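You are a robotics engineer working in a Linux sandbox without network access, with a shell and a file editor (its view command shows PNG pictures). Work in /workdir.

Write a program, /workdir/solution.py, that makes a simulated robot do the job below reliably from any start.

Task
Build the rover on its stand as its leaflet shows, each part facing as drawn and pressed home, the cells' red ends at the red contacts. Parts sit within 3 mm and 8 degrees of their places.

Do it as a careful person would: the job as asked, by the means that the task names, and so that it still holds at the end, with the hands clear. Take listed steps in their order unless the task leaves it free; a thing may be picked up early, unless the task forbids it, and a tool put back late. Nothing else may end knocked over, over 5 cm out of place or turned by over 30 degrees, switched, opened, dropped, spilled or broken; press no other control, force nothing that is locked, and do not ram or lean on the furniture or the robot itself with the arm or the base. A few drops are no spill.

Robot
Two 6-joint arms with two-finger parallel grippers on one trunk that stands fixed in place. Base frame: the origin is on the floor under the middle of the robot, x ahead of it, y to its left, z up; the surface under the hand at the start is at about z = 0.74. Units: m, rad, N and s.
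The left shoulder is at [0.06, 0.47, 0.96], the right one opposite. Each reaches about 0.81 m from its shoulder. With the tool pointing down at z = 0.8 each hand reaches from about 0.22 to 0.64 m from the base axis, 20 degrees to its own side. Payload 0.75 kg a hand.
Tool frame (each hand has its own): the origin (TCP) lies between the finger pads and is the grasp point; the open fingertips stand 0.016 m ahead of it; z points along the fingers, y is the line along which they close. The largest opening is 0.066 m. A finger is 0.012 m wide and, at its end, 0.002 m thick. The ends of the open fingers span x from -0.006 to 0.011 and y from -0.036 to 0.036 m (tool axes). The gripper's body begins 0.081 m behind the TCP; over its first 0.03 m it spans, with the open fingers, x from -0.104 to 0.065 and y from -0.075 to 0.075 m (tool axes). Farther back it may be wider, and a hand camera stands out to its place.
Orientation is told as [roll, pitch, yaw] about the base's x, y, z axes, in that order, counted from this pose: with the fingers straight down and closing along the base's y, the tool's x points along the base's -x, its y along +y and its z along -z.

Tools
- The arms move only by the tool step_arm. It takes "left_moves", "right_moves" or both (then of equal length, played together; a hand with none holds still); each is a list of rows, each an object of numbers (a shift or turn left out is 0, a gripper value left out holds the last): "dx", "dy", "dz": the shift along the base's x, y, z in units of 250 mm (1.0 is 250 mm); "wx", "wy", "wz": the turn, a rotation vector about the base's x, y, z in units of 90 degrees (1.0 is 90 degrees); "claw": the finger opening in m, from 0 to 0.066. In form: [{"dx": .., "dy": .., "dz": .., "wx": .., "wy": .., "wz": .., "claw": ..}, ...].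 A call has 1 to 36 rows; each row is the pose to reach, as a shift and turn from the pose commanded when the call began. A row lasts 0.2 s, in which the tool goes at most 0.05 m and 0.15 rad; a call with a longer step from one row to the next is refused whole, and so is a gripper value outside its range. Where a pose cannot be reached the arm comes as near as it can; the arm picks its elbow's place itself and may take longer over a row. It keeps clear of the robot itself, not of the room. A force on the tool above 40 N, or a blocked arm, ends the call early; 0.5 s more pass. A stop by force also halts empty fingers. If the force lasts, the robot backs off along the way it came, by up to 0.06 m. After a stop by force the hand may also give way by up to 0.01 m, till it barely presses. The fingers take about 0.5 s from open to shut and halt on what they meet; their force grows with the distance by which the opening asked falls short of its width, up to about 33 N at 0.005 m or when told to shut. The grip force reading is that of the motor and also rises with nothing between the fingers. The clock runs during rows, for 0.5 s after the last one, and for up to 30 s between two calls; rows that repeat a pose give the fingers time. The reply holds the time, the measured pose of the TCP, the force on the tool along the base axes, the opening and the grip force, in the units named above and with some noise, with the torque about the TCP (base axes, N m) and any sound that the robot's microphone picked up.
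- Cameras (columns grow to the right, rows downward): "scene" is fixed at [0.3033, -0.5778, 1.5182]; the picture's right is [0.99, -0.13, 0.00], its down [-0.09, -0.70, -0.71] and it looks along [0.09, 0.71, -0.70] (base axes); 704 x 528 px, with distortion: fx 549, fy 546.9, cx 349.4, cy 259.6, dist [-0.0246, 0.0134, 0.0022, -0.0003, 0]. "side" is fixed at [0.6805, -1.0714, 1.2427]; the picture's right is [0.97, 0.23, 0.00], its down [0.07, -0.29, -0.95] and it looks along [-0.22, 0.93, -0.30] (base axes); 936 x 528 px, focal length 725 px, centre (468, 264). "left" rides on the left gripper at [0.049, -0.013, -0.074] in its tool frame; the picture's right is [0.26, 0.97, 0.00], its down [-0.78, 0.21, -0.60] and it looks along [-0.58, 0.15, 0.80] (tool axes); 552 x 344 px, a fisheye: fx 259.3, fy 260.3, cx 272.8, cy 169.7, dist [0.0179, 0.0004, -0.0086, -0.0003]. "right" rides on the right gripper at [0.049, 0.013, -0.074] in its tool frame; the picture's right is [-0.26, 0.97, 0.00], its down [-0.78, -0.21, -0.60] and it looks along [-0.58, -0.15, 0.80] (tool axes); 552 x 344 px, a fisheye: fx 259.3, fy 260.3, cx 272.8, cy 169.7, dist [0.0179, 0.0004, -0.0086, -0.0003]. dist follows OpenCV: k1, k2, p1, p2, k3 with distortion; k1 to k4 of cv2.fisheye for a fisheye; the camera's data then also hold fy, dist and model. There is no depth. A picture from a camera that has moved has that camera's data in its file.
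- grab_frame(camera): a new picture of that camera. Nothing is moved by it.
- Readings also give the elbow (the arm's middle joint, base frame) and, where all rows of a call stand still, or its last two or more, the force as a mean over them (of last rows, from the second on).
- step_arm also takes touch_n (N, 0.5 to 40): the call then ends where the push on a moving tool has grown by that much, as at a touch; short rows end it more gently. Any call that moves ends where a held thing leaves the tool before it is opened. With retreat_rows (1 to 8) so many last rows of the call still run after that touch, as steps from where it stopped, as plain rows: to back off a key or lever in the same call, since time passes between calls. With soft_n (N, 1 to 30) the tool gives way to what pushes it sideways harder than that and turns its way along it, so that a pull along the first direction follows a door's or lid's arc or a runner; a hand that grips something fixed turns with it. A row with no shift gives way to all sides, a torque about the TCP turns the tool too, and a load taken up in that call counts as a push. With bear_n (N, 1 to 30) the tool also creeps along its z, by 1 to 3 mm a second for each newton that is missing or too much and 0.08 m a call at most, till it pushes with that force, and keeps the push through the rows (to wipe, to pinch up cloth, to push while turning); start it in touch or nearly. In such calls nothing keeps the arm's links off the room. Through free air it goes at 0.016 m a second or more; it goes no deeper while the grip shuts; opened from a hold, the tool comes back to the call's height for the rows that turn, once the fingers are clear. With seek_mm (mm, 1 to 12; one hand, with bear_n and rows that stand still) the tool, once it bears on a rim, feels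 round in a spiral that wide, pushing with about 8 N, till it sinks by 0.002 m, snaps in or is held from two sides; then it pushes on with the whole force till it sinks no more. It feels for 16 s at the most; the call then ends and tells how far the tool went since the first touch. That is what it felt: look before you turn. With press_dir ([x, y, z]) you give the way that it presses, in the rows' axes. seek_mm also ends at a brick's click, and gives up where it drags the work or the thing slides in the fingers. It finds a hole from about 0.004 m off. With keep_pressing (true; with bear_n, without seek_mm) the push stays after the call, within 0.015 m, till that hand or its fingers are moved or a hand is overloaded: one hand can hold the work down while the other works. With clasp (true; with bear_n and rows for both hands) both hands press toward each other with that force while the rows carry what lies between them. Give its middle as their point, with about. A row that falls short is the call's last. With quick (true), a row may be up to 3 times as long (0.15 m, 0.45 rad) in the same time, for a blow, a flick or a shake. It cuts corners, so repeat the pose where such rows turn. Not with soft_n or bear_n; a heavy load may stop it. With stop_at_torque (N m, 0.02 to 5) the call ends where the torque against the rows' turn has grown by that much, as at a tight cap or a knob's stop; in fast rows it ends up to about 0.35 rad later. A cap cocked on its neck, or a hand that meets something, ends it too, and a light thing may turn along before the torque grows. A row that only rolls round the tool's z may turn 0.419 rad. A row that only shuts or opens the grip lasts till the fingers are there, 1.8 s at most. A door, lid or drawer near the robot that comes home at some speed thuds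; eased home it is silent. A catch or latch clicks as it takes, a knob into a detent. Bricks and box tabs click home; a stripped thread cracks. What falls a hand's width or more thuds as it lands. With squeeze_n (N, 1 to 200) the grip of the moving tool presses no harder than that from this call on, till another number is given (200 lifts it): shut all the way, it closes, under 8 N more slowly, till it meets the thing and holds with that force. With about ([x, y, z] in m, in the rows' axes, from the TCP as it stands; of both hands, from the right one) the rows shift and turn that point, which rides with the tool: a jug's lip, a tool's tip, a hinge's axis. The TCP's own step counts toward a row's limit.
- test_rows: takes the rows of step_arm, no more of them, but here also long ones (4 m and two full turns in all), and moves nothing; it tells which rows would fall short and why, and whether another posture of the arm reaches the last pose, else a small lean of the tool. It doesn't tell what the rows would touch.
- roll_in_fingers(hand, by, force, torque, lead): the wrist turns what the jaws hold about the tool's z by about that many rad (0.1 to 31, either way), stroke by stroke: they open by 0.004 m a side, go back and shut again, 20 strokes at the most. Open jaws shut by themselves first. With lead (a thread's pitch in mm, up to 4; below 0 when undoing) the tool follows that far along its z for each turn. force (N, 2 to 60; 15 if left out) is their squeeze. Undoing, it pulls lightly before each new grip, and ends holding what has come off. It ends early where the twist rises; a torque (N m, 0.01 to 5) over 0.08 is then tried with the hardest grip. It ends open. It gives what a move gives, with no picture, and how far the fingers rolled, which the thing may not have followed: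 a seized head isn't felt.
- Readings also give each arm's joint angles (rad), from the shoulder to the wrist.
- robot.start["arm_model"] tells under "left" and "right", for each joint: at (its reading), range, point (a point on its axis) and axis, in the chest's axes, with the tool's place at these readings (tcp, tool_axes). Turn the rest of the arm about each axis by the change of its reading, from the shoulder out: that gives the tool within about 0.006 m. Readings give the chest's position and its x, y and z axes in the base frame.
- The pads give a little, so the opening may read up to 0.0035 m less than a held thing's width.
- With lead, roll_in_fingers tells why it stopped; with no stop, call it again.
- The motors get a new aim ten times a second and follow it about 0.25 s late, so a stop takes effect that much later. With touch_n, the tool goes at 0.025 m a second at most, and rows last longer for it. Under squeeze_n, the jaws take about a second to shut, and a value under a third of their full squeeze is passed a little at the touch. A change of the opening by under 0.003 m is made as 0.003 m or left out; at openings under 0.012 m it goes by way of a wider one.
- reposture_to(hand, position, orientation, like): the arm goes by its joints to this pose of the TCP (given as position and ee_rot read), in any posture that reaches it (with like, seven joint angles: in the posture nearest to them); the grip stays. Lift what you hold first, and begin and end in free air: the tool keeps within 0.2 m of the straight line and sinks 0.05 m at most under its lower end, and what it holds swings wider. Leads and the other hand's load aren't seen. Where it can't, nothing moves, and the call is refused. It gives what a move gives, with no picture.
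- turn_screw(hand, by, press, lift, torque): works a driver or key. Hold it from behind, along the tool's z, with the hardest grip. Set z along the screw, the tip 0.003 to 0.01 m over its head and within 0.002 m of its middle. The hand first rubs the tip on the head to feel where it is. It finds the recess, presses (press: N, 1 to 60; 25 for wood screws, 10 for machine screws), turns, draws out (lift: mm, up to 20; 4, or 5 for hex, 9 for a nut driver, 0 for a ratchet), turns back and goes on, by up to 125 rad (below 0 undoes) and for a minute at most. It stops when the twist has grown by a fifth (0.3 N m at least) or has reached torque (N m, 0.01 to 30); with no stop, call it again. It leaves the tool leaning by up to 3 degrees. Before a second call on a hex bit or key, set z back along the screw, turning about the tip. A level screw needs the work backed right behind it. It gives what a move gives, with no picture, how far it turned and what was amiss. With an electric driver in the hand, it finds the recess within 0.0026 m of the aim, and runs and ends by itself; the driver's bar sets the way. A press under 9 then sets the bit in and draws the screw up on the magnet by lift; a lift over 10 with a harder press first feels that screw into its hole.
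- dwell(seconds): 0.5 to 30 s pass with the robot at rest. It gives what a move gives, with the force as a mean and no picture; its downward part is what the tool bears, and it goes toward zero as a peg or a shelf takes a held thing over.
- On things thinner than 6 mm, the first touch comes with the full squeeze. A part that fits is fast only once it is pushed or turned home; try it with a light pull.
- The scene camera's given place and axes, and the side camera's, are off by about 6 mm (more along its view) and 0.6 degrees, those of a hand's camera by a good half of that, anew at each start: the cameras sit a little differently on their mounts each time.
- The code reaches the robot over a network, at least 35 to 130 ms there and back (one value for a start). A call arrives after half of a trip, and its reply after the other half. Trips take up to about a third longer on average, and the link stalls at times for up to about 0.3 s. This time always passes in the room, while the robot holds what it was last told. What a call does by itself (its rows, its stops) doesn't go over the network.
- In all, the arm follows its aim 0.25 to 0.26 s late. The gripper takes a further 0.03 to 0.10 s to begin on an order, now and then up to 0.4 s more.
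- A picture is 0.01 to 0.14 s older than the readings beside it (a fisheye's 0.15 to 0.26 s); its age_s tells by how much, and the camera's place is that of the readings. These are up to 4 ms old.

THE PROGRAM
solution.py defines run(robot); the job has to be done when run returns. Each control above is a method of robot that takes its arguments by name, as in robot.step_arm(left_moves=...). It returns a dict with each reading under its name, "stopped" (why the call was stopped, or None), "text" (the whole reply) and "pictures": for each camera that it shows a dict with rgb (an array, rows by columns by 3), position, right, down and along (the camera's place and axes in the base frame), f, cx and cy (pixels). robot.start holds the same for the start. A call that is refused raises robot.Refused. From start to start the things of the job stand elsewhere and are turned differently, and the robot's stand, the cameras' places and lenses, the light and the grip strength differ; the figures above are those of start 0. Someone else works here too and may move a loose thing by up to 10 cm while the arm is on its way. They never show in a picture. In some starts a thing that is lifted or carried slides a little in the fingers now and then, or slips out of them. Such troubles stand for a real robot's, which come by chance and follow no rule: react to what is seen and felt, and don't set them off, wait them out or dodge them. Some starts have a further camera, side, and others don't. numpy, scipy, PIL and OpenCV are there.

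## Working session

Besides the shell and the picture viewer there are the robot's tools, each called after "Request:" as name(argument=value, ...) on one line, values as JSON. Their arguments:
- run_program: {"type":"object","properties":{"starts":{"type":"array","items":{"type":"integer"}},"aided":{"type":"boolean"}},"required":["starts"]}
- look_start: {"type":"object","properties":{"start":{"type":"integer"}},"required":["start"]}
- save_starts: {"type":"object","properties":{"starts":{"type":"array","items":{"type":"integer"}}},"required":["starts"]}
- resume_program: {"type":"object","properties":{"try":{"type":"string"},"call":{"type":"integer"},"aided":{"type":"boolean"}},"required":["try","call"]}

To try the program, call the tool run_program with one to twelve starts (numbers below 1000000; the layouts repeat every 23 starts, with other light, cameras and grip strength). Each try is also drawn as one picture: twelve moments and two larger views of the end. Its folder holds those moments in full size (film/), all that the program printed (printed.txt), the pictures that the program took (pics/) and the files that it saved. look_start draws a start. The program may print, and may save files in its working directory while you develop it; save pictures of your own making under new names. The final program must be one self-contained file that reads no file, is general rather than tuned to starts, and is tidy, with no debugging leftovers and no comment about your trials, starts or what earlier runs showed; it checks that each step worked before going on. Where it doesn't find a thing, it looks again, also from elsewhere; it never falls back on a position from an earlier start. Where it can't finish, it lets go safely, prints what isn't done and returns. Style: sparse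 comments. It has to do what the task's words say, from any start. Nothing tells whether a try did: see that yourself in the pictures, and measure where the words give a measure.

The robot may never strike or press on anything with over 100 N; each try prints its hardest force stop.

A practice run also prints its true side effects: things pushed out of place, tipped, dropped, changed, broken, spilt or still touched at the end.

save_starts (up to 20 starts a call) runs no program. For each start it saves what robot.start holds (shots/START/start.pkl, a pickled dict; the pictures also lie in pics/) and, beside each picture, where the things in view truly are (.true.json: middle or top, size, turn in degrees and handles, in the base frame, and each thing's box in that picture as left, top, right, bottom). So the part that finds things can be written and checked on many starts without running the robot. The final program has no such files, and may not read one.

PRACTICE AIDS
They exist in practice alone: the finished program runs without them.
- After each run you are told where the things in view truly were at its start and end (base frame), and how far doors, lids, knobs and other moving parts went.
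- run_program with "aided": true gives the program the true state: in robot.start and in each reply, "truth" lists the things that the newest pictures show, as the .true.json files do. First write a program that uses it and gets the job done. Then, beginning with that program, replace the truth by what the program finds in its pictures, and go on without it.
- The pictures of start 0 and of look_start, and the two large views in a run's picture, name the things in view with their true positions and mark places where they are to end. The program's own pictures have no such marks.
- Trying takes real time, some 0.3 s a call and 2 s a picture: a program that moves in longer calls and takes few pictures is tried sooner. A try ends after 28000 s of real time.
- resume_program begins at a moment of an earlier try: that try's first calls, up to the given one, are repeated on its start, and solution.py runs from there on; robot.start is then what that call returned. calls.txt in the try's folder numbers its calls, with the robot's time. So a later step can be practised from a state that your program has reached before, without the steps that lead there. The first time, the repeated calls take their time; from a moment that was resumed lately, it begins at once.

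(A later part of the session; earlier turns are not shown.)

View /workdir/tmp/a.png

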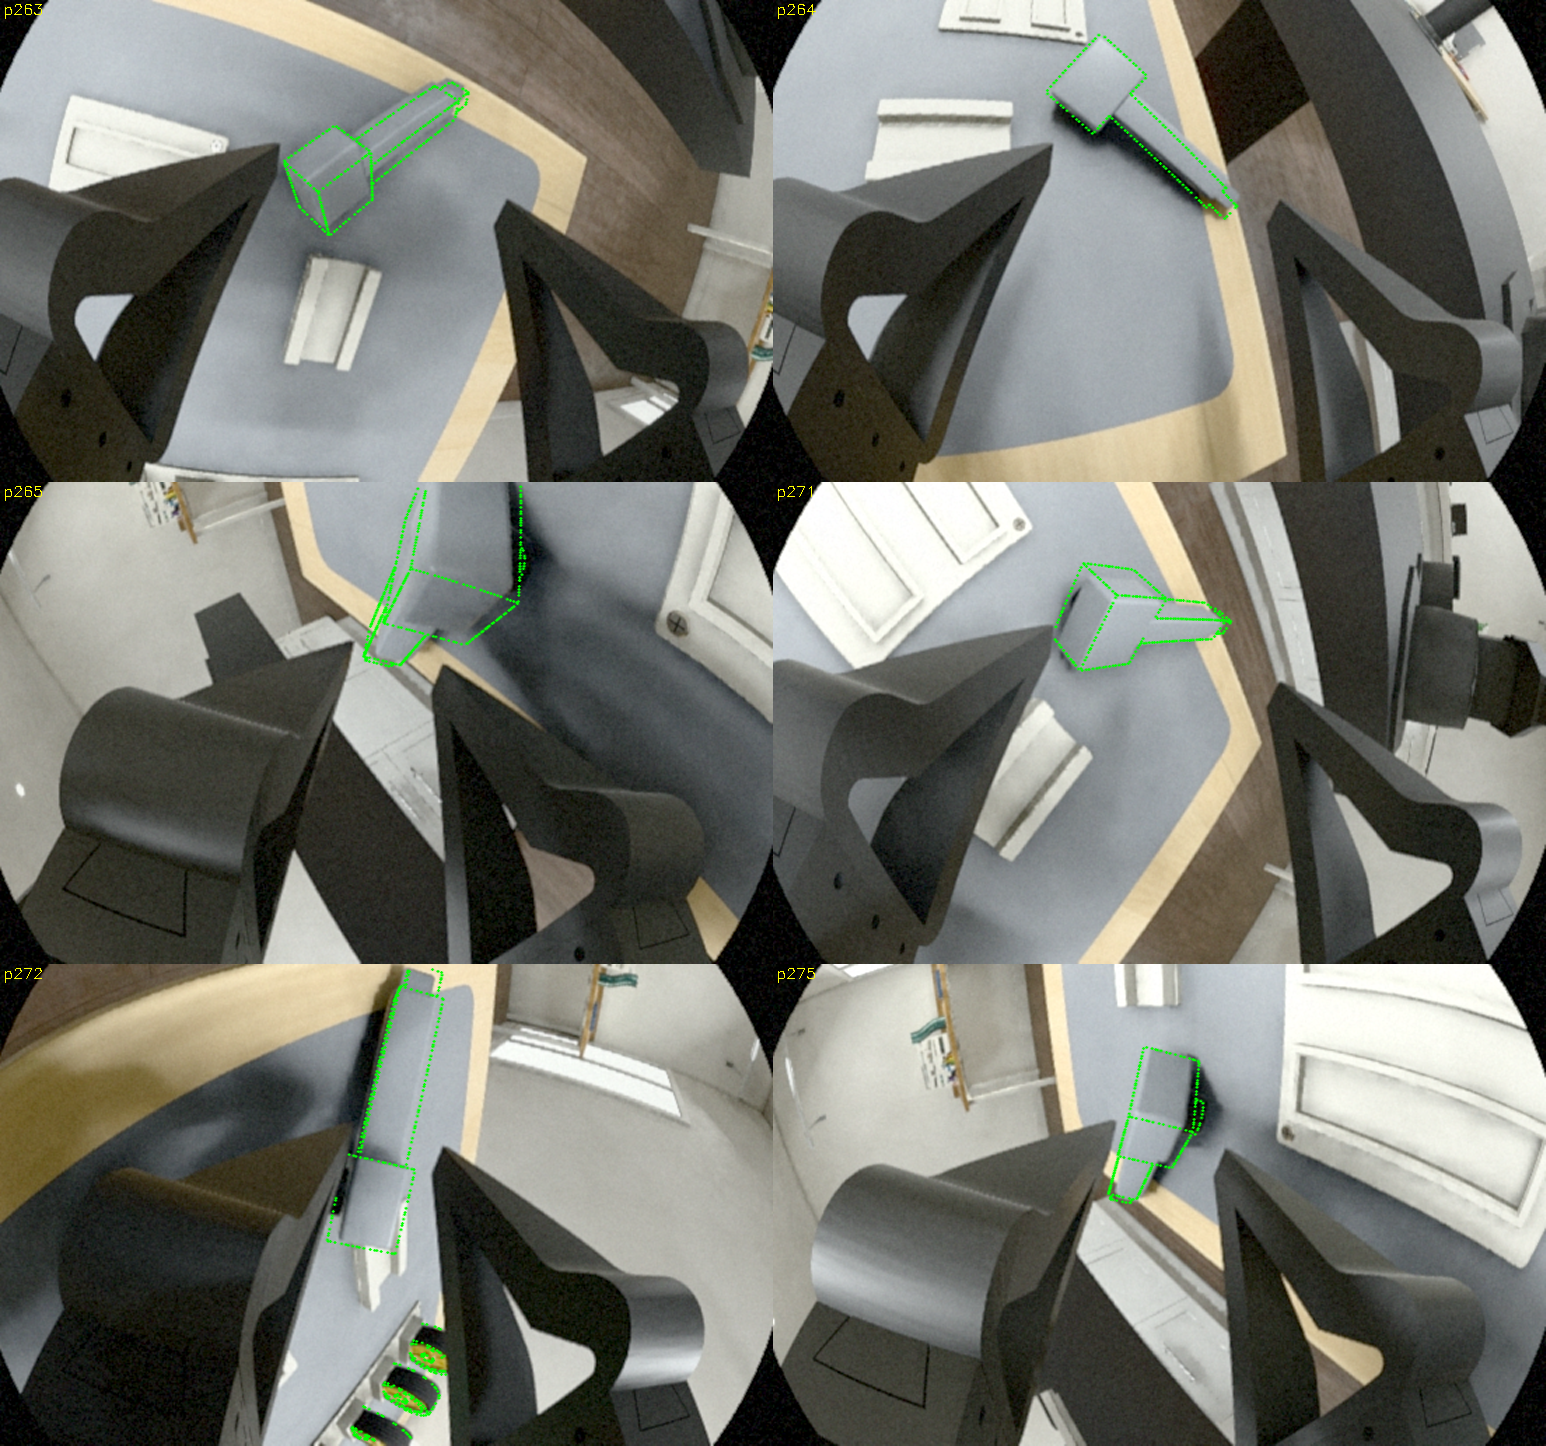

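```bash
cd /workdir; wc -l src/*.py; cat src/d_vis.py
```

```text
   262 src/a_geom.py
    21 src/a_zcolours.py
    77 src/b_kin.py
   178 src/c_models.py
   377 src/d_vis.py
   345 src/e_arm.py
   299 src/f_bench.py
   202 src/g_parts.py
   219 src/h_search.py
   276 src/i_plan.py
   500 src/j_build.py
  2756 total
# ---------------------------------------------------------------- pictures

class Picture:
    """A camera picture; T is the camera's pose in whatever frame the caller works in."""

    def __init__(self, data):
        self.rgb = data["rgb"]
        self.focal = np.array([data["f"], data.get("fy", data["f"])])
        self.centre = np.array([data["cx"], data["cy"]])
        self.dist = np.array(data.get("dist", np.zeros(5)), float)
        self.fisheye = data.get("model") == "fisheye"
        u, _, v = np.linalg.svd(np.array([data["right"], data["down"], data["along"]]).T)
        self.T = pose(np.array(data["position"]) * 1000, u @ v)
        self.size = np.array(self.rgb.shape[1::-1])
        self.smooth = cv2.GaussianBlur(self.rgb.astype(np.float32), (0, 0), 0.6)
        self.grey = np.array([125, 120, 125], np.float32)
        self.bodies, self.hands, self.layers, self.sighted = [], [], {}, False

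    def posed(self, T, bodies):
        """The same picture with its camera's pose and the bodies known to be in it."""
        other = copy.copy(self)
        for cached in ("backdrop", "clues"):
            vars(other).pop(cached, None)
        other.T, other.bodies = T, bodies
        if T is not self.T:
            other.layers = {}
            other.balance()
        return other

    def balance(self):
        """Takes the white balance from where the mat should show."""
        points = np.array([(x, y, 0) for x in range(-180, 401, 20) for y in range(-380, 381, 20)], float)
        points = points[self.inside(self.project(points), 10)]
        colour = cast(self.bodies, self.T[:3, 3], unit(points - self.T[:3, 3]))[1]
        points = points[colour == COLOUR_NAMES.index("mat")]
        if len(points) >= 25:
            self.grey = np.median(sample(self.smooth, self.project(points)), 0)

    def backdrop(self):
        """Depth and colour of the known bodies at each pixel."""
        u, v = np.meshgrid(*(np.arange(0.5, n, 2) for n in self.size))
        pixels, rays = np.c_[u.ravel(), v.ravel()], None
        depth, colour = np.where(self.inside(pixels, 1), np.float32(5000), 0), np.full(u.size, -1, np.int8)
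        for shape, T in self.bodies:
            if (shape, T.tobytes()) not in self.layers:
                rays = self.rays(pixels) if rays is None else rays
                d, c, _, body = cast([(shape, T)], self.T[:3, 3], rays)
                self.layers[shape, T.tobytes()] = np.flatnonzero(body == 0), d[body == 0].astype(np.float32), c[body == 0].astype(np.int8)
            index, d, c = self.layers[shape, T.tobytes()]
            nearer = d < depth[index]
            depth[index[nearer]], colour[index[nearer]] = d[nearer], c[nearer]
        return [x.reshape(u.shape).repeat(2, 0).repeat(2, 1)[:self.size[1], :self.size[0]] for x in (depth, colour)]

    def clues(self):
        return Clues(self, self.T[:3, 3] + self.T[:3, 2], 1000)

    def hint(self, colours):
        """Where the picture shows these colours, or without any, edges, that nothing known explains."""
        known = cv2.erode(np.uint8(~np.isin(self.backdrop[1], (-1, COLOUR_NAMES.index("paper")))), np.ones((7, 7))) > 0
        if colours:
            return np.max([self.clues.favour(COLOUR_NAMES.index(c)) for c in colours], 0).clip(0) * known
        edges = np.linalg.norm(cv2.GaussianBlur(self.clues.edges, (0, 0), 1.5), axis=2)
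        plain = (self.clues.favour(COLOUR_NAMES.index("grey")) > -0.7) & known
        return cv2.GaussianBlur((edges - 0.15).clip(0) * plain, (0, 0), 3)

    def tones(self, rgb):
        """Brightness and two hue coordinates, measured against the mat; what is overexposed counts as white."""
        x = rgb / self.grey
        mean, glare = x.mean(-1, keepdims=True), np.clip((rgb.min(-1, keepdims=True) - 225) / 25, 0, 1)
        hue = x @ np.float32([(1, 0.5), (-1, 0.5), (0, -1)]) / (mean + 0.25)
        return np.concatenate([np.log(mean + 0.12), hue + glare * (np.float32(COLOURS["white"][2:4]) - hue)], -1)

    def project(self, points):
        x, y, z = ((np.atleast_2d(points) - self.T[:3, 3]) @ self.T[:3, :3]).T
        d = self.dist
        if self.fisheye:
            r = np.maximum(np.hypot(x, y), 1e-9)
            a = np.minimum(np.arctan2(r, z), 1.6)
            s = a * (1 + a * a * (d[0] + a * a * (d[1] + a * a * (d[2] + a * a * d[3])))) / r
            s = np.where(a < 1.3, s, 3 / r)
            return np.c_[x * s, y * s] * self.focal + self.centre
        x, y = np.clip(np.array([x, y]) / np.maximum(z, 1e-3), -1.5, 1.5)
        r2 = x * x + y * y
        s = 1 + r2 * (d[0] + r2 * (d[1] + r2 * d[4]))
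        return np.c_[x * s + 2 * d[2] * x * y + d[3] * (r2 + 2 * x * x),
                     y * s + 2 * d[3] * x * y + d[2] * (r2 + 2 * y * y)] * self.focal + self.centre

    def rays(self, pixels):
        x, y = ((np.atleast_2d(pixels) - self.centre) / self.focal).T
        d = self.dist
        if self.fisheye:
            r = np.maximum(np.hypot(x, y), 1e-9)
            a = r
            for _ in range(5):
                a = r / (1 + a * a * (d[0] + a * a * (d[1] + a * a * (d[2] + a * a * d[3]))))
            return np.c_[x * np.sin(a) / r, y * np.sin(a) / r, np.cos(a)] @ self.T[:3, :3].T
        u, v = x, y
        for _ in range(5):
            r2 = u * u + v * v
            s = 1 + r2 * (d[0] + r2 * (d[1] + r2 * d[4]))
            u, v = ((x - 2 * d[2] * u * v - d[3] * (r2 + 2 * u * u)) / s,
                    (y - 2 * d[3] * u * v - d[2] * (r2 + 2 * v * v)) / s)
        return unit(np.c_[u, v, np.ones_like(u)]) @ self.T[:3, :3].T

    def inside(self, pixels, margin=3):
        ok = ((pixels >= margin) & (pixels <= self.size - 1 - margin)).all(-1)
        if self.fisheye:
            ok &= np.linalg.norm(pixels - self.centre, axis=-1) < 0.485 * self.size[0] - margin
        return ok

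    def on_plane(self, pixels, z):
        rays = self.rays(pixels)
        return self.T[:3, 3] + rays * ((z - self.T[2, 3]) / np.minimum(rays[:, 2], -1e-3))[:, None]


def likeness(tones, colours):
    """How well each row of tones suits that row's colour, from 0 to 1."""
    z = (tones - TONE_MEANS[colours][:, None]) @ TONE_SCALES[colours]
    return 1 / (1 + ((z * z) @ (1 / 9, 1 / 14, 1 / 24)) ** 2)


def density(tones, colour):
    z = (tones - TONE_MEANS[colour].astype(np.float32)) @ TONE_SCALES[colour].astype(np.float32)
    x = 1 / (1 + np.einsum("...i,...i->...", z, z) / 5)
    return (x * x) ** 2 * np.float32(np.linalg.det(TONE_SCALES[colour]))


def sample(image, pixels):
    flat = pixels.reshape(-1, 2).astype(np.float32)
    padded = np.resize(flat, (len(flat) // 512 + 1, 512, 2))
    values = cv2.remap(image, padded, None, cv2.INTER_LINEAR, borderMode=cv2.BORDER_REPLICATE)
    return values.reshape(-1, *image.shape[2:])[:len(flat)].reshape(*pixels.shape[:-1], *image.shape[2:])


class Outline:
    """The edge points of a body that a picture should show, with their matches in it."""

    def __init__(self, picture, shape, T, others=(), gap=3.0):
        self.picture = picture
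        eye = picture.T[:3, 3]
        local = shape.points - apply(inv(T), eye)
        facing = (shape.normals * local[:, None]).sum(2) < 0
        reach = np.linalg.norm(local, axis=1)
        index = np.flatnonzero((shape.sharp | (facing[:, 0] != facing[:, 1]))
                               & (shape.lot * gap < shape.spacing * picture.focal[0] / reach))
        X = apply(T, shape.points[index])
        pixels = picture.project(X)
        along = picture.project(X + 0.1 * shape.tangents[index] @ T[:3, :3].T) - pixels
        keep = picture.inside(pixels) & (np.linalg.norm(along, axis=1) * reach[index] > 0.03 * picture.focal[0])
        index, pixels, across = index[keep], pixels[keep], unit(along[keep])[:, ::-1] * (1, -1)
        probes = pixels + np.array([-0.12, 0.12, -1.8, 1.8])[:, None, None] * across
        hits = cast([(shape, T), *others], eye, picture.rays(probes.reshape(-1, 2)))
        depth, colour, normal, body = (h.reshape(4, len(index), *h.shape[1:]) for h in hits)
        depth = np.minimum(depth, 1e5)
        step = np.abs(depth[0] - depth[1]) > 1.5 + reach[index] * 0.005
        keep = ((np.abs(depth[:2].min(0) - reach[index]) < 0.5 + reach[index] * 0.006)
                & ((colour[0] != colour[1]) | step | ((normal[0] * normal[1]).sum(1) < 0.75))
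                & ~(colour == COLOUR_NAMES.index("blind")).any(0))
        clean = [(colour[k] == colour[k + 2]) & (((normal[k] * normal[k + 2]).sum(1) > 0.5) | (body[k] < 0)) for k in (0, 1)]
        self.index, self.pixels, self.across = index[keep], pixels[keep], across[keep]
        self.points = shape.points[self.index]
        self.sides = colour[:2, keep].T
        self.upward = normal[:2, keep, 2].T
        self.clean = (clean[0] & clean[1])[keep]

    def match(self, width):
        """Looks across each edge point for the likeliest colour steps."""
        pace = 0.5 if width <= 4 else 1.0
        offsets = np.arange(-width - 3, width + 3.01, pace)
        grid = self.pixels[:, None] + offsets[None, :, None] * self.across[:, None]
        along = (self.across[:, ::-1] * (1, -1))[:, None]
        profile = sum(sample(self.picture.smooth, grid + k * along) for k in (-1.2, 0, 1.2)) / 3
        k = int(1 / pace)
        slope = np.zeros_like(profile)
        slope[:, k:-k] = profile[:, 2 * k:] - profile[:, :-2 * k]
        size = np.linalg.norm(slope, axis=2)
        before, after = np.roll(size, 1, 1), np.roll(size, -1, 1)
        peak = (size > before) & (size >= after) & (np.abs(offsets) <= width)
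        fine = offsets + pace * 0.5 * (before - after) / np.minimum(before + after - 2 * size, -1e-6)
        score = peak * self.plausible(profile, size, 2 * k)
        best = np.argsort(-score, 1)[:, :5]
        self.offsets, self.scores = np.take_along_axis(fine, best, 1), np.take_along_axis(score, best, 1)
        self.offsets[self.scores <= 0] = 0
        self.scores *= np.where(self.clean, 1, 0.3)[:, None]
        return self

    def plausible(self, profile, size, k):
        tones = self.picture.tones(profile)
        near, far = np.roll(tones, k, 1), np.roll(tones, -k, 1)
        a, b = self.sides.T
        fits = []
        for own, other, here in ((a, b, near), (b, a, far)):
            known = likeness(here, own)
            rival = likeness(here, other)
            fits.append(np.where((own < 0)[:, None], 0.8 - 0.7 * rival, known / np.maximum(known + 0.5 * rival * (own != other)[:, None], 0.7)))
        return fits[0] * fits[1] * np.where(a == b, 0.4, 1.5)[:, None] * size ** 2 / (size ** 2 + 12 ** 2)

    def linear(self, T):
        """Where the points lie across their edges at pose T, and how that changes with a nudge."""
        X = apply(T, self.points)
        pixels = self.picture.project(X)
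        gradient = np.stack([((self.picture.project(X + 0.01 * e) - pixels) * self.across).sum(1) * 100
                             for e in (EX, EY, EZ)], 1)
        return ((pixels - self.pixels) * self.across).sum(1), np.c_[gradient, np.cross(X - T[:3, 3], gradient)]

    def assign(self, now, sigma):
        """Weight and residual of each point, its matches weighed by how near they lie."""
        gaps = self.offsets - now[:, None]
        w = self.scores * np.exp(-0.5 * (gaps / sigma) ** 2)
        total = w.sum(1)
        return total / (total + 0.15), (w * gaps).sum(1) / (total + 1e-9)


def belief(shift, turn, R=np.eye(3)):
    """Information matrix for standard errors in mm and degrees along the axes R."""
    blocks = [R @ np.diag(1 / np.broadcast_to(s, 3) ** 2.0) @ R.T for s in (np.array(shift), np.array(turn) * DEG)]
    return np.block([[blocks[0], np.zeros((3, 3))], [np.zeros((3, 3)), blocks[1]]])


def trust(picture, shape, T, slack):
    """How firmly one picture can fix a body's pose: far less along the line of sight than across it."""
    if not slack:
        return belief(0.02, 0.01)
    sight, M = apply(T, shape.middle) - picture.T[:3, 3], lever(T[:3, :3] @ shape.middle)
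    return M.T @ belief((slack, slack, 0.025 * length(sight)), 1, swing(EZ, sight)) @ M


def fit_edges(shape, T, views, prior, widths=(8, 4, 2), anchor=None, gap=3.0, slack=0.0, rim=False):
    """Fits a body's pose to (picture, other bodies) views; gives the pose, its information and the outlines.

    slack is how many mm each view may be off across its line of sight; with rim only clear silhouette edges count."""
    anchor = T if anchor is None else anchor
    ties = [trust(picture, shape, T, slack) for picture, _ in views]
    own = [T] * len(views)
    for width in widths:
        outlines = [Outline(p, shape, A, others, gap).match(width) for (p, others), A in zip(views, own)]
        for o in outlines if rim else ():
            o.scores *= (o.sides[:, :1] != o.sides[:, 1:]) * (o.scores > 0.3)
        lines = [o.linear(A) for o, A in zip(outlines, own)]
        offsets, steps = [between(T, A) for A in own], [np.zeros(6)] * len(views)
        held = prior @ between(T, anchor)
        for sigma in np.geomspace(width * 0.6, max(width * 0.15, 0.45), 8):
            info, pull, terms = np.zeros((6, 6)), held, []
            for outline, (now, J), offset, step, tie in zip(outlines, lines, offsets, steps, ties):
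                w, r = outline.assign(now + J @ step, sigma)
                w = w / (1.0 + sigma ** 2)
                H = (J.T * w) @ J
                b, G = J.T @ (w * r) + H @ step, np.linalg.inv(H + tie)
                info, pull = info + tie @ G @ H, pull + tie @ G @ (b + H @ offset)
                terms.append((G, b - tie @ offset))
            common = np.linalg.solve(info + prior, pull)
            steps = [G @ (b + tie @ common) for (G, b), tie in zip(terms, ties)]
        T, own = nudged(T, common), [nudged(A, step) for A, step in zip(own, steps)]
        for outline, (now, J), step in zip(outlines, lines, steps):
            outline.weights, outline.residuals = outline.assign(now + J @ step, 0.7)
    return T, (info + info.T) / 2, outlines


# ---------------------------------------------------------------- pose search

def sphere_points(n):
    z, a = 1 - (np.arange(n) + 0.5) * 2 / n, np.arange(n) * 2.399963
    return np.c_[np.sqrt(1 - z * z) * np.cos(a), np.sqrt(1 - z * z) * np.sin(a), z]


class Looks:
    """Samples of a shape's faces and edges as they show from each of many directions."""

    DIRECTIONS, FACES, EDGES = sphere_points(200), 80, 60

    def __init__(self, shape):
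        n = len(self.DIRECTIONS)
        self.shape, self.ready = shape, np.zeros(n, bool)
        self.points = np.zeros((n, self.FACES + 2 * self.EDGES, 3), np.float32)
        self.colours, self.area, self.length = np.zeros((n, self.FACES), int), np.zeros(n), np.zeros(n)
        self.usual_area, self.usual_length = 1.5 * shape.half @ np.roll(shape.half, 1), 5 * shape.half.sum()

    def index(self, directions):
        index = (directions @ self.DIRECTIONS.T).argmax(1)
        for k in np.unique(index[~self.ready[index]]):
            self.draw(k)
        return index

    def draw(self, k):
        shape, R = self.shape, swing(EZ, self.DIRECTIONS[k])
        eye = shape.middle + R[:, 2] * (120 + 3 * shape.radius)
        flat = (shape.vertices - shape.middle) @ R[:, :2]
        low, size = flat.min(0), np.ptp(flat, axis=0)
        lattice = (np.arange(600)[:, None] * (0.754878, 0.569840)) % 1
        rays = unit(shape.middle + (low + lattice * size) @ R[:, :2].T - eye)
        depth, which, _ = shape.cast(eye, rays)
        hit = np.flatnonzero(which >= 0)
        faces = np.resize(hit, self.FACES)
        to = shape.points - eye
        facing = (shape.normals * to[:, None]).sum(2) < 0
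        weight = np.where(facing[:, 0] != facing[:, 1], 1, 0.5 * (shape.sharp & facing[:, 0]))
        weight = weight * np.linalg.norm(np.cross(shape.tangents, R[:, 2]), axis=1)
        edges = np.flatnonzero(shape.lot < weight)
        edges = edges[shape.cast(eye, unit(to[edges]))[0] > np.linalg.norm(to[edges], axis=1) - 0.5]
        self.area[k], self.length[k] = size.prod() * len(hit) / 600, len(edges) * shape.spacing
        edges = edges[np.linspace(0, len(edges) - 1, self.EDGES).astype(int)]
        self.points[k] = np.vstack([eye + rays[faces] * depth[faces, None], shape.points[edges],
                                    shape.points[edges] + 0.5 * shape.tangents[edges]])
        self.colours[k], self.ready[k] = shape.colours[which[faces]], True


class Clues:
    """What speaks for a body near a spot in a picture: colours and edges that the known bodies don't explain."""

    def __init__(self, picture, spot, radius):
        self.picture, self.maps = picture, {}
        self.scale = picture.focal[0] / np.linalg.norm(spot - picture.T[:3, 3])
        centre, half = picture.project(spot)[0], 1.3 * radius * self.scale + 8
        self.low = np.clip(centre - half, 0, picture.size - 8).astype(int)
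        self.high = np.clip(centre + half, self.low + 8, picture.size).astype(int)
        window = np.s_[self.low[1]:self.high[1], self.low[0]:self.high[0]]
        self.depth, known = (x[window] for x in picture.backdrop)
        self.rgb = picture.smooth[window]
        self.tones = picture.tones(self.rgb)
        self.usual = 0.02
        for colour, name in enumerate(COLOUR_NAMES):
            here = cv2.blur((known == colour).astype(np.float32), (5, 5))
            self.usual = self.usual + (np.minimum(2 * here, 1) * 0.6 + (0.1 if name == "mat" else 0.01)) * density(self.tones, colour)
        gx, gy = (cv2.Sobel(self.rgb, -1, *d, scale=1 / 8) for d in ((1, 0), (0, 1)))
        xx, yy, xy = (gx * gx).sum(2), (gy * gy).sum(2), (gx * gy).sum(2)
        floor = 6 + 6 * np.percentile(xx + yy, 35)
        drawn = cv2.morphologyEx(known.astype(np.uint8), cv2.MORPH_GRADIENT, np.ones((5, 5))) > 0
        self.edges = np.stack([yy - xx, -2 * xy], -1) * (np.where(drawn, np.float32(0.3), 1) / (xx + yy + floor))[..., None]

    def favour(self, colour):
        p = density(self.tones, colour)
        return (p - self.usual) / (p + self.usual)

    def blurred(self, colours, blur):
        if (colours, blur) not in self.maps:
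            maps = np.dstack([self.favour(c) for c in colours] + [self.edges * np.float32(np.hypot(1, blur / 2))])
            self.maps[colours, blur] = cv2.GaussianBlur(maps, (0, 0), blur)
        return self.maps[colours, blur]

    def scores(self, looks, Ts, spread):
        """Colour and edge support for each pose, about 1 at best; spread is the poses' error in mm."""
        colours = np.unique(looks.shape.colours)
        maps = self.blurred(tuple(colours), 2.0 ** np.clip(np.round(np.log2(0.5 * spread * self.scale)), -1, 3))
        eye, R, p = self.picture.T[:3, 3], Ts[:, :3, :3], Ts[:, :3, 3]
        index = looks.index(np.einsum("hji,hj->hi", R, eye - p) - looks.shape.middle)
        points = looks.points[index] @ R.transpose(0, 2, 1) + p[:, None]
        pixels = self.picture.project(points.reshape(-1, 3)).reshape(len(Ts), -1, 2) - self.low
        n, m = looks.FACES, looks.FACES + looks.EDGES
        at = np.clip(pixels[:, :m] + 0.5, 0, self.high - self.low - 1)
        u, v = at.astype(int).transpose(2, 0, 1)
        shown = (length(at - pixels[:, :m]) < 2) & (self.depth[v, u] > length(points[:, :m] - eye) - 3 - spread)
        faces = maps[v[:, :n], u[:, :n], np.searchsorted(colours, looks.colours[index])]
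        dx, dy = unit(pixels[:, m:] - pixels[:, n:m]).transpose(2, 0, 1)
        edges = maps[v[:, n:], u[:, n:], -2] * (dx * dx - dy * dy) + maps[v[:, n:], u[:, n:], -1] * 2 * dx * dy
        return ((faces * shown[:, :n]).mean(1) * looks.area[index] / looks.usual_area,
                ((edges - 0.15) * shown[:, n:]).mean(1) * looks.length[index] / looks.usual_length)


def jittered(Ts, centre, shift, turn, copies):
    """Copies of each pose, moved at random about a point of the body; the first copy stays."""
    size = RANDOM.uniform(0.3, 1, (len(Ts), copies, 2, 1)) * (RANDOM.random((len(Ts), copies, 2, 1)) < 0.8)
    size[:, 0] = 0
    steps = RANDOM.normal(size=(len(Ts), copies, 2, 3)) * size
    R = Rotation.from_rotvec((steps[:, :, 1] * turn).reshape(-1, 3)).as_matrix().reshape(len(Ts), copies, 3, 3) @ Ts[:, None, :3, :3]
    return poses((Ts[:, :3, :3] @ centre + Ts[:, :3, 3])[:, None] + steps[:, :, 0] * shift - R @ centre, R)


def anneal(score, Ts, centre, shifts, turns, copies=24):
    """Lets each pose climb score(poses, spread) in ever smaller random steps; the best comes first."""
    for shift, turn in zip(shifts, turns):
        tried = jittered(Ts, centre, shift, turn * DEG, copies)
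        scores = score(tried.reshape(-1, 4, 4), np.max(shift)).reshape(len(Ts), copies)
        Ts = tried[np.arange(len(Ts)), scores.argmax(1)]
    order = np.argsort(-scores.max(1))
    return Ts[order], scores.max(1)[order]
```

```bash
cd /workdir; cat src/h_search.py
```

```text
# ---------------------------------------------------------------- finding parts

LOOKOUTS = [(-90, 110), (-90, 300), (150, 320), (170, 120), (-90, -130), (-70, -340), (190, -340), (190, -130)]
MAT, TABLE = np.array([(-216, -452), (312, 433)]), np.array([(-216, -560), (400, 433)])
FAINTEST = 0.25
ABOUT_FACE = pose((-4, 0, 0), rot(np.pi * EZ))


class Missing(Trouble):
    """A part isn't where it was thought to be."""

    def __init__(self, part, why):
        super().__init__(f"the {part.name} {why}")
        self.part = part


def visibility(picture, points):
    pixels = picture.project(points)
    return np.mean(picture.inside(pixels) & (sample(picture.backdrop[0], pixels) > np.linalg.norm(points - picture.T[:3, 3], axis=1) - 12))


def facing(part, T, pictures):
    """How much pictures speak for the mast's lens being where pose T has it rather than on the head's other side."""
    total = 0.0
    for picture in pictures if part.name == "mast" else ():
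        eye, spots = picture.T[:3, 3], apply(T, RANDOM.uniform((-18, -14, 77), (14, 14, 99), (600, 3)))
        light, shown = picture.tones(sample(picture.smooth, picture.project(spots)))[:, 0], picture.inside(picture.project(spots))
        hits = [cast([(part.shape, A)] + picture.bodies, eye, unit(spots - eye)) for A in (T, T @ ABOUT_FACE)]
        colours = [np.where(shown & (colour >= 0), np.take(COLOUR_NAMES, colour), "") for _, colour, _, _ in hits]
        head = light[(colours[0] == "grey") & (colours[1] == "grey")]
        for k, sign in enumerate((1, -1)):
            lens = light[(colours[k] == "black") & (hits[k][3] == 0) & np.isin(colours[1 - k], ("grey", "mat"))]
            if len(lens) > 5 and len(head) > 30 and np.median(head) > -0.8:
                total += sign * min(len(lens) / 30, 1) * np.clip((np.median(head) - np.median(lens)) / 0.35 - 1, -1, 1)
    return total


class Chart:
    """Gathers the hints of several pictures on a grid between two corners of the bench."""

    def __init__(self, pictures, easel, corners):
        z, x, y = np.meshgrid((5, 15, 30, 66, 92), *(np.arange(low, high, 4.0) for low, high in zip(*corners)), indexing="ij")
        self.pictures, self.points, self.size, self.rays = pictures, np.c_[x.ravel(), y.ravel(), z.ravel()], z.shape, []
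        index = np.flatnonzero((np.abs(self.points[:, :2]) < (125, 60)).all(1) | (self.points[:, 2] < 50))
        index = index[clearance(easel, self.points[index, None] * (1, 1, 0), np.zeros(1), 5) > 4]
        self.weight = np.full(len(self.points), 0.4)
        for picture in pictures:
            pixels, reach = picture.project(self.points[index]), np.linalg.norm(self.points[index] - picture.T[:3, 3], axis=1)
            shown = picture.inside(pixels) & (sample(picture.backdrop[0], pixels) > reach - 15) & (picture.focal[0] / reach > 0.45)
            self.rays.append((index[shown], pixels[shown], np.minimum(picture.focal[0] / reach[shown], 1)))
            self.weight[index[shown]] += self.rays[-1][2]

    def spots(self, kind, taken):
        """Places where the pictures agree on a kind's colours, or on unexplained edges; best first."""
        value, points = np.zeros(len(self.points)), self.points
        for picture, (index, pixels, weight) in zip(self.pictures, self.rays):
            hint = picture.hint(kind.keys)
            for shape, T in taken:
                corners = picture.project(apply(T, shape.vertices))
                if picture.inside(corners).any() and np.ptp(corners, axis=0).max() < 400:
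                    outline = cv2.convexHull(corners.round().astype(np.int32))
                    cv2.polylines(cv2.fillConvexPoly(hint, outline, 0), [outline], True, 0, 7)
            value[index] += weight * np.sqrt(sample(hint, pixels))
        value = (value / self.weight) ** 2 * (1 - points[:, 2] / 400)
        value = np.ravel([cv2.GaussianBlur(layer, (0, 0), kind.shape.radius / 16 + 0.3) for layer in value.reshape(self.size)])
        if not kind.keys:
            # Without a colour to go by, a part can't be told from the things of the next station.
            value[points[:, 1] < MAT[0, 1] - 15] = 0
        found, top = [], value.max()
        while len(found) < (6 if kind.keys else 10) and value.max() > max(0.15 * top, 0.003):
            found.append(points[value.argmax()])
            value[np.linalg.norm(points[:, :2] - found[-1][:2], axis=1) < min(kind.shape.radius + 8, 38)] = 0
        return found


class Finder(Bench):
    """Finds the parts and keeps track of them."""

    def refreshed(self, picture, *but):
        return picture.posed(picture.T, self.bodies(*but) + picture.hands)

    def witnesses(self, pictures, spot, part):
        """The pictures that show a spot best, with all else that is known drawn in."""
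        points = spot + sphere_points(30) * (1, 1, 0.2) * part.shape.radius
        worth = [visibility(p, points) ** 2 * p.focal[0] / np.linalg.norm(spot - p.T[:3, 3]) for p in pictures]
        return [self.refreshed(pictures[k], part) for k in np.argsort(worth)[:-5:-1] if worth[k] > 0.25 * max(worth)]

    def identify(self, part, chart):
        """Searches a chart's pictures for a part; gives the support for the place found."""
        kind, pictures, best = part.kind, chart.pictures, 0.12
        taken = [(other.shape, other.T) for other in self.parts if other.T is not None and not other.holder] + part.dismissed
        for T in RACKED.get(part.name, ()):
            spot = apply(T, part.shape.middle)
            views = self.witnesses(pictures, spot, part)
            if views and all(apart(T, other)[0] > 15 for _, other in taken) and kind.scorer(views, spot, 10)(T[None], 3)[0] > FAINTEST:
                part.T = T
                return 1.0
        for spot in chart.spots(kind, taken):
            views = self.witnesses(pictures, spot, part)
            if views:
                Ts, scores = kind.guesses(kind.scorer(views, spot, 35), spot, 4 + part.shape.radius / 4)
                scores *= 1 if len(views) > 1 else 0.8
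                if scores[0] > best:
                    part.T, best = Ts[0], scores[0]
                dbg("identify", part.name, spot, scores[:2], len(views))
            if best > 0.8:
                break
        return best

    def confirm(self, part, chart, support):
        """Takes a close look where a part was seen only faintly, and at the next likeliest places if it isn't there."""
        for _ in range(3):
            if part.T is None or support > 0.55:
                return
            try:
                return self.examine(part)
            except Missing:
                part.T = None
                support = self.identify(part, chart)
        part.T = part.T if support > 0.55 else None

    def lost(self):
        return sorted((part for part in self.parts if part.T is None and not part.holder), key=lambda part: list(KINDS).index(part.name))

    def observer(self, spot, distance, **wishes):
        """Brings the hand that has the better view of a spot there."""
        costs = [self.viewpoints(arm, spot, distance, **wishes)[1][0] + 1.5 * self.parked(arm) + 100 * bool(arm.load) for arm in self.arms]
        arm = self.arms[np.argmin(costs)]
        self.park(self.other(arm))
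        self.go_to_view(arm, spot, distance, **wishes)
        return arm

    def survey(self, near=None, pictures=()):
        """Looks for the parts whose place isn't known: round a spot first, then all over the bench."""
        rounds = [(LOOKOUTS, 75, MAT), (np.array(LOOKOUTS[::-1]) * 1.1 + (15, 0), 55, TABLE)]
        if near is not None:
            near = np.clip(near[:2], *MAT)
            rounds.insert(0, (near + np.outer((-1, 1), (0, 40)), 65, np.clip(near + np.outer((-1, 1), (180, 180)), *TABLE)))
        margin, self.margin = self.margin, 45
        for spots, elevation, corners in rounds:
            pictures = list(pictures)
            for spot in spots:
                try:
                    arm = self.observer(np.r_[spot, 10], 290, elevation=elevation, unlike=[p.T[:3, 3] for p in pictures[-1:]])
                    pictures.append(self.look(arm))
                except Trouble:
                    continue
            for arm in self.arms:
                self.park(arm)
            chart = Chart(pictures + [self.overview()], self.easel, corners)
            for part, support in [(part, self.identify(part, chart)) for part in self.lost()]:
                self.confirm(part, chart, support)
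            if not self.lost():
                break
        self.margin = margin

    def search(self, parts):
        """Looks everywhere for one of these parts, also where they were ruled out."""
        for part in parts:
            part.dismissed = []
        self.survey()
        if all(part.T is None for part in parts):
            raise Trouble(f"no {parts[0].name} is in sight")

    def examine(self, part):
        """Looks at a loose part from close by and fixes its pose."""
        spot, views, scores = part.middle, [], [0]
        for elevation in (70, 45, 50):
            try:
                arm = self.observer(spot, 120 + part.shape.radius, elevation=elevation, unlike=[p.T[:3, 3] for p in views], but=[part])
            except Trouble:
                continue
            views.append(self.look(arm, part))
            if elevation < 70:
                Ts, scores = part.kind.guesses(part.kind.scorer(views, spot, 20), spot, 6, [part.T])
                rival = [s for T, s in zip(Ts, scores) if part.kind.gap(Ts[0], T)[1] > 25 * DEG]
                dbg("examine", part.name, scores[:3], rival[:1], part.kind.gap(part.T, Ts[0]))
                if scores[0] > 0.5 and max(rival, default=0) < 0.9 * scores[0]:
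                    break
        if scores[0] < (0.4 if part.kind.keys else 0.28):
            part.dismissed = part.dismissed[-2:] + [(part.shape, part.T)]
            raise Missing(part, "isn't where it was seen")
        part.T = fit_edges(part.shape, Ts[0], [(p, p.bodies) for p in views], belief(4, 6), (6, 4, 2), gap=2, slack=0.8)[0]
        part.facing = facing(part, part.T, views)
        dbg("facing %.1f" % part.facing) if part.name == "mast" else 0
        if part.facing < -0.5:
            part.facing = 0.0
            part.T = self.match(part, part.T @ ABOUT_FACE, views, 3, 4)[0]
        self.walls[0] = NEXT_STATION, pose(min(part.middle[1] + 450, 0) * EY)

    def sunk(self, part):
        """How far a part seems to lie below or above what it stands on, where that is an error of sight."""
        feet = apply(part.T, part.kind.corners)
        feet = feet[feet[:, 2] < feet[:, 2].min() + 1]
        gaps = np.array([cast(self.bodies(part), foot + 4.5 * EZ, -EZ[None])[0][0] - 4.5 for foot in feet])
        gaps = gaps[gaps < 2.5]
        return np.median(gaps) if len(gaps) else min(feet[0, 2], 0)

    @staticmethod
    def match(part, T, pictures, shift, turn, R=np.eye(3)):
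        """A part's pose in some pictures, near T by these errors along the axes R, and the support for it."""
        shape, middle = part.shape, apply(T, part.shape.middle)
        prior, M = belief(shift, turn, R), lever(middle - T[:3, 3])
        clues = [Clues(picture, middle, shape.radius + 3 * np.max(shift)) for picture in pictures]
        support = supporter(shape, clues, 1.0 if part.kind.keys else 2.0)

        def score(Ts, spread):
            steps = np.c_[Ts[:, :3, :3] @ shape.middle + Ts[:, :3, 3] - middle, Rotation.from_matrix(Ts[:, :3, :3] @ T[:3, :3].T).as_rotvec()]
            return support(Ts, spread) - 0.01 * ((steps @ prior) * steps).sum(1)

        scale = np.array([1, 0.7, 0.5, 0.3, 0.2])
        Ts, scores = anneal(score, np.array([T] * 3), shape.middle, scale * np.max(shift), scale * np.max(turn), 50)
        found, _, outlines = fit_edges(shape, Ts[0], [(p, p.bodies) for p in pictures], M.T @ prior @ M, (5, 3, 2), T, 2, 0.3)
        if scores[0] > FAINTEST:
            part.facing += facing(part, found, pictures)
        dbg_match(part, T, found, pictures, outlines, scores[0])
        return found, scores[0]
```

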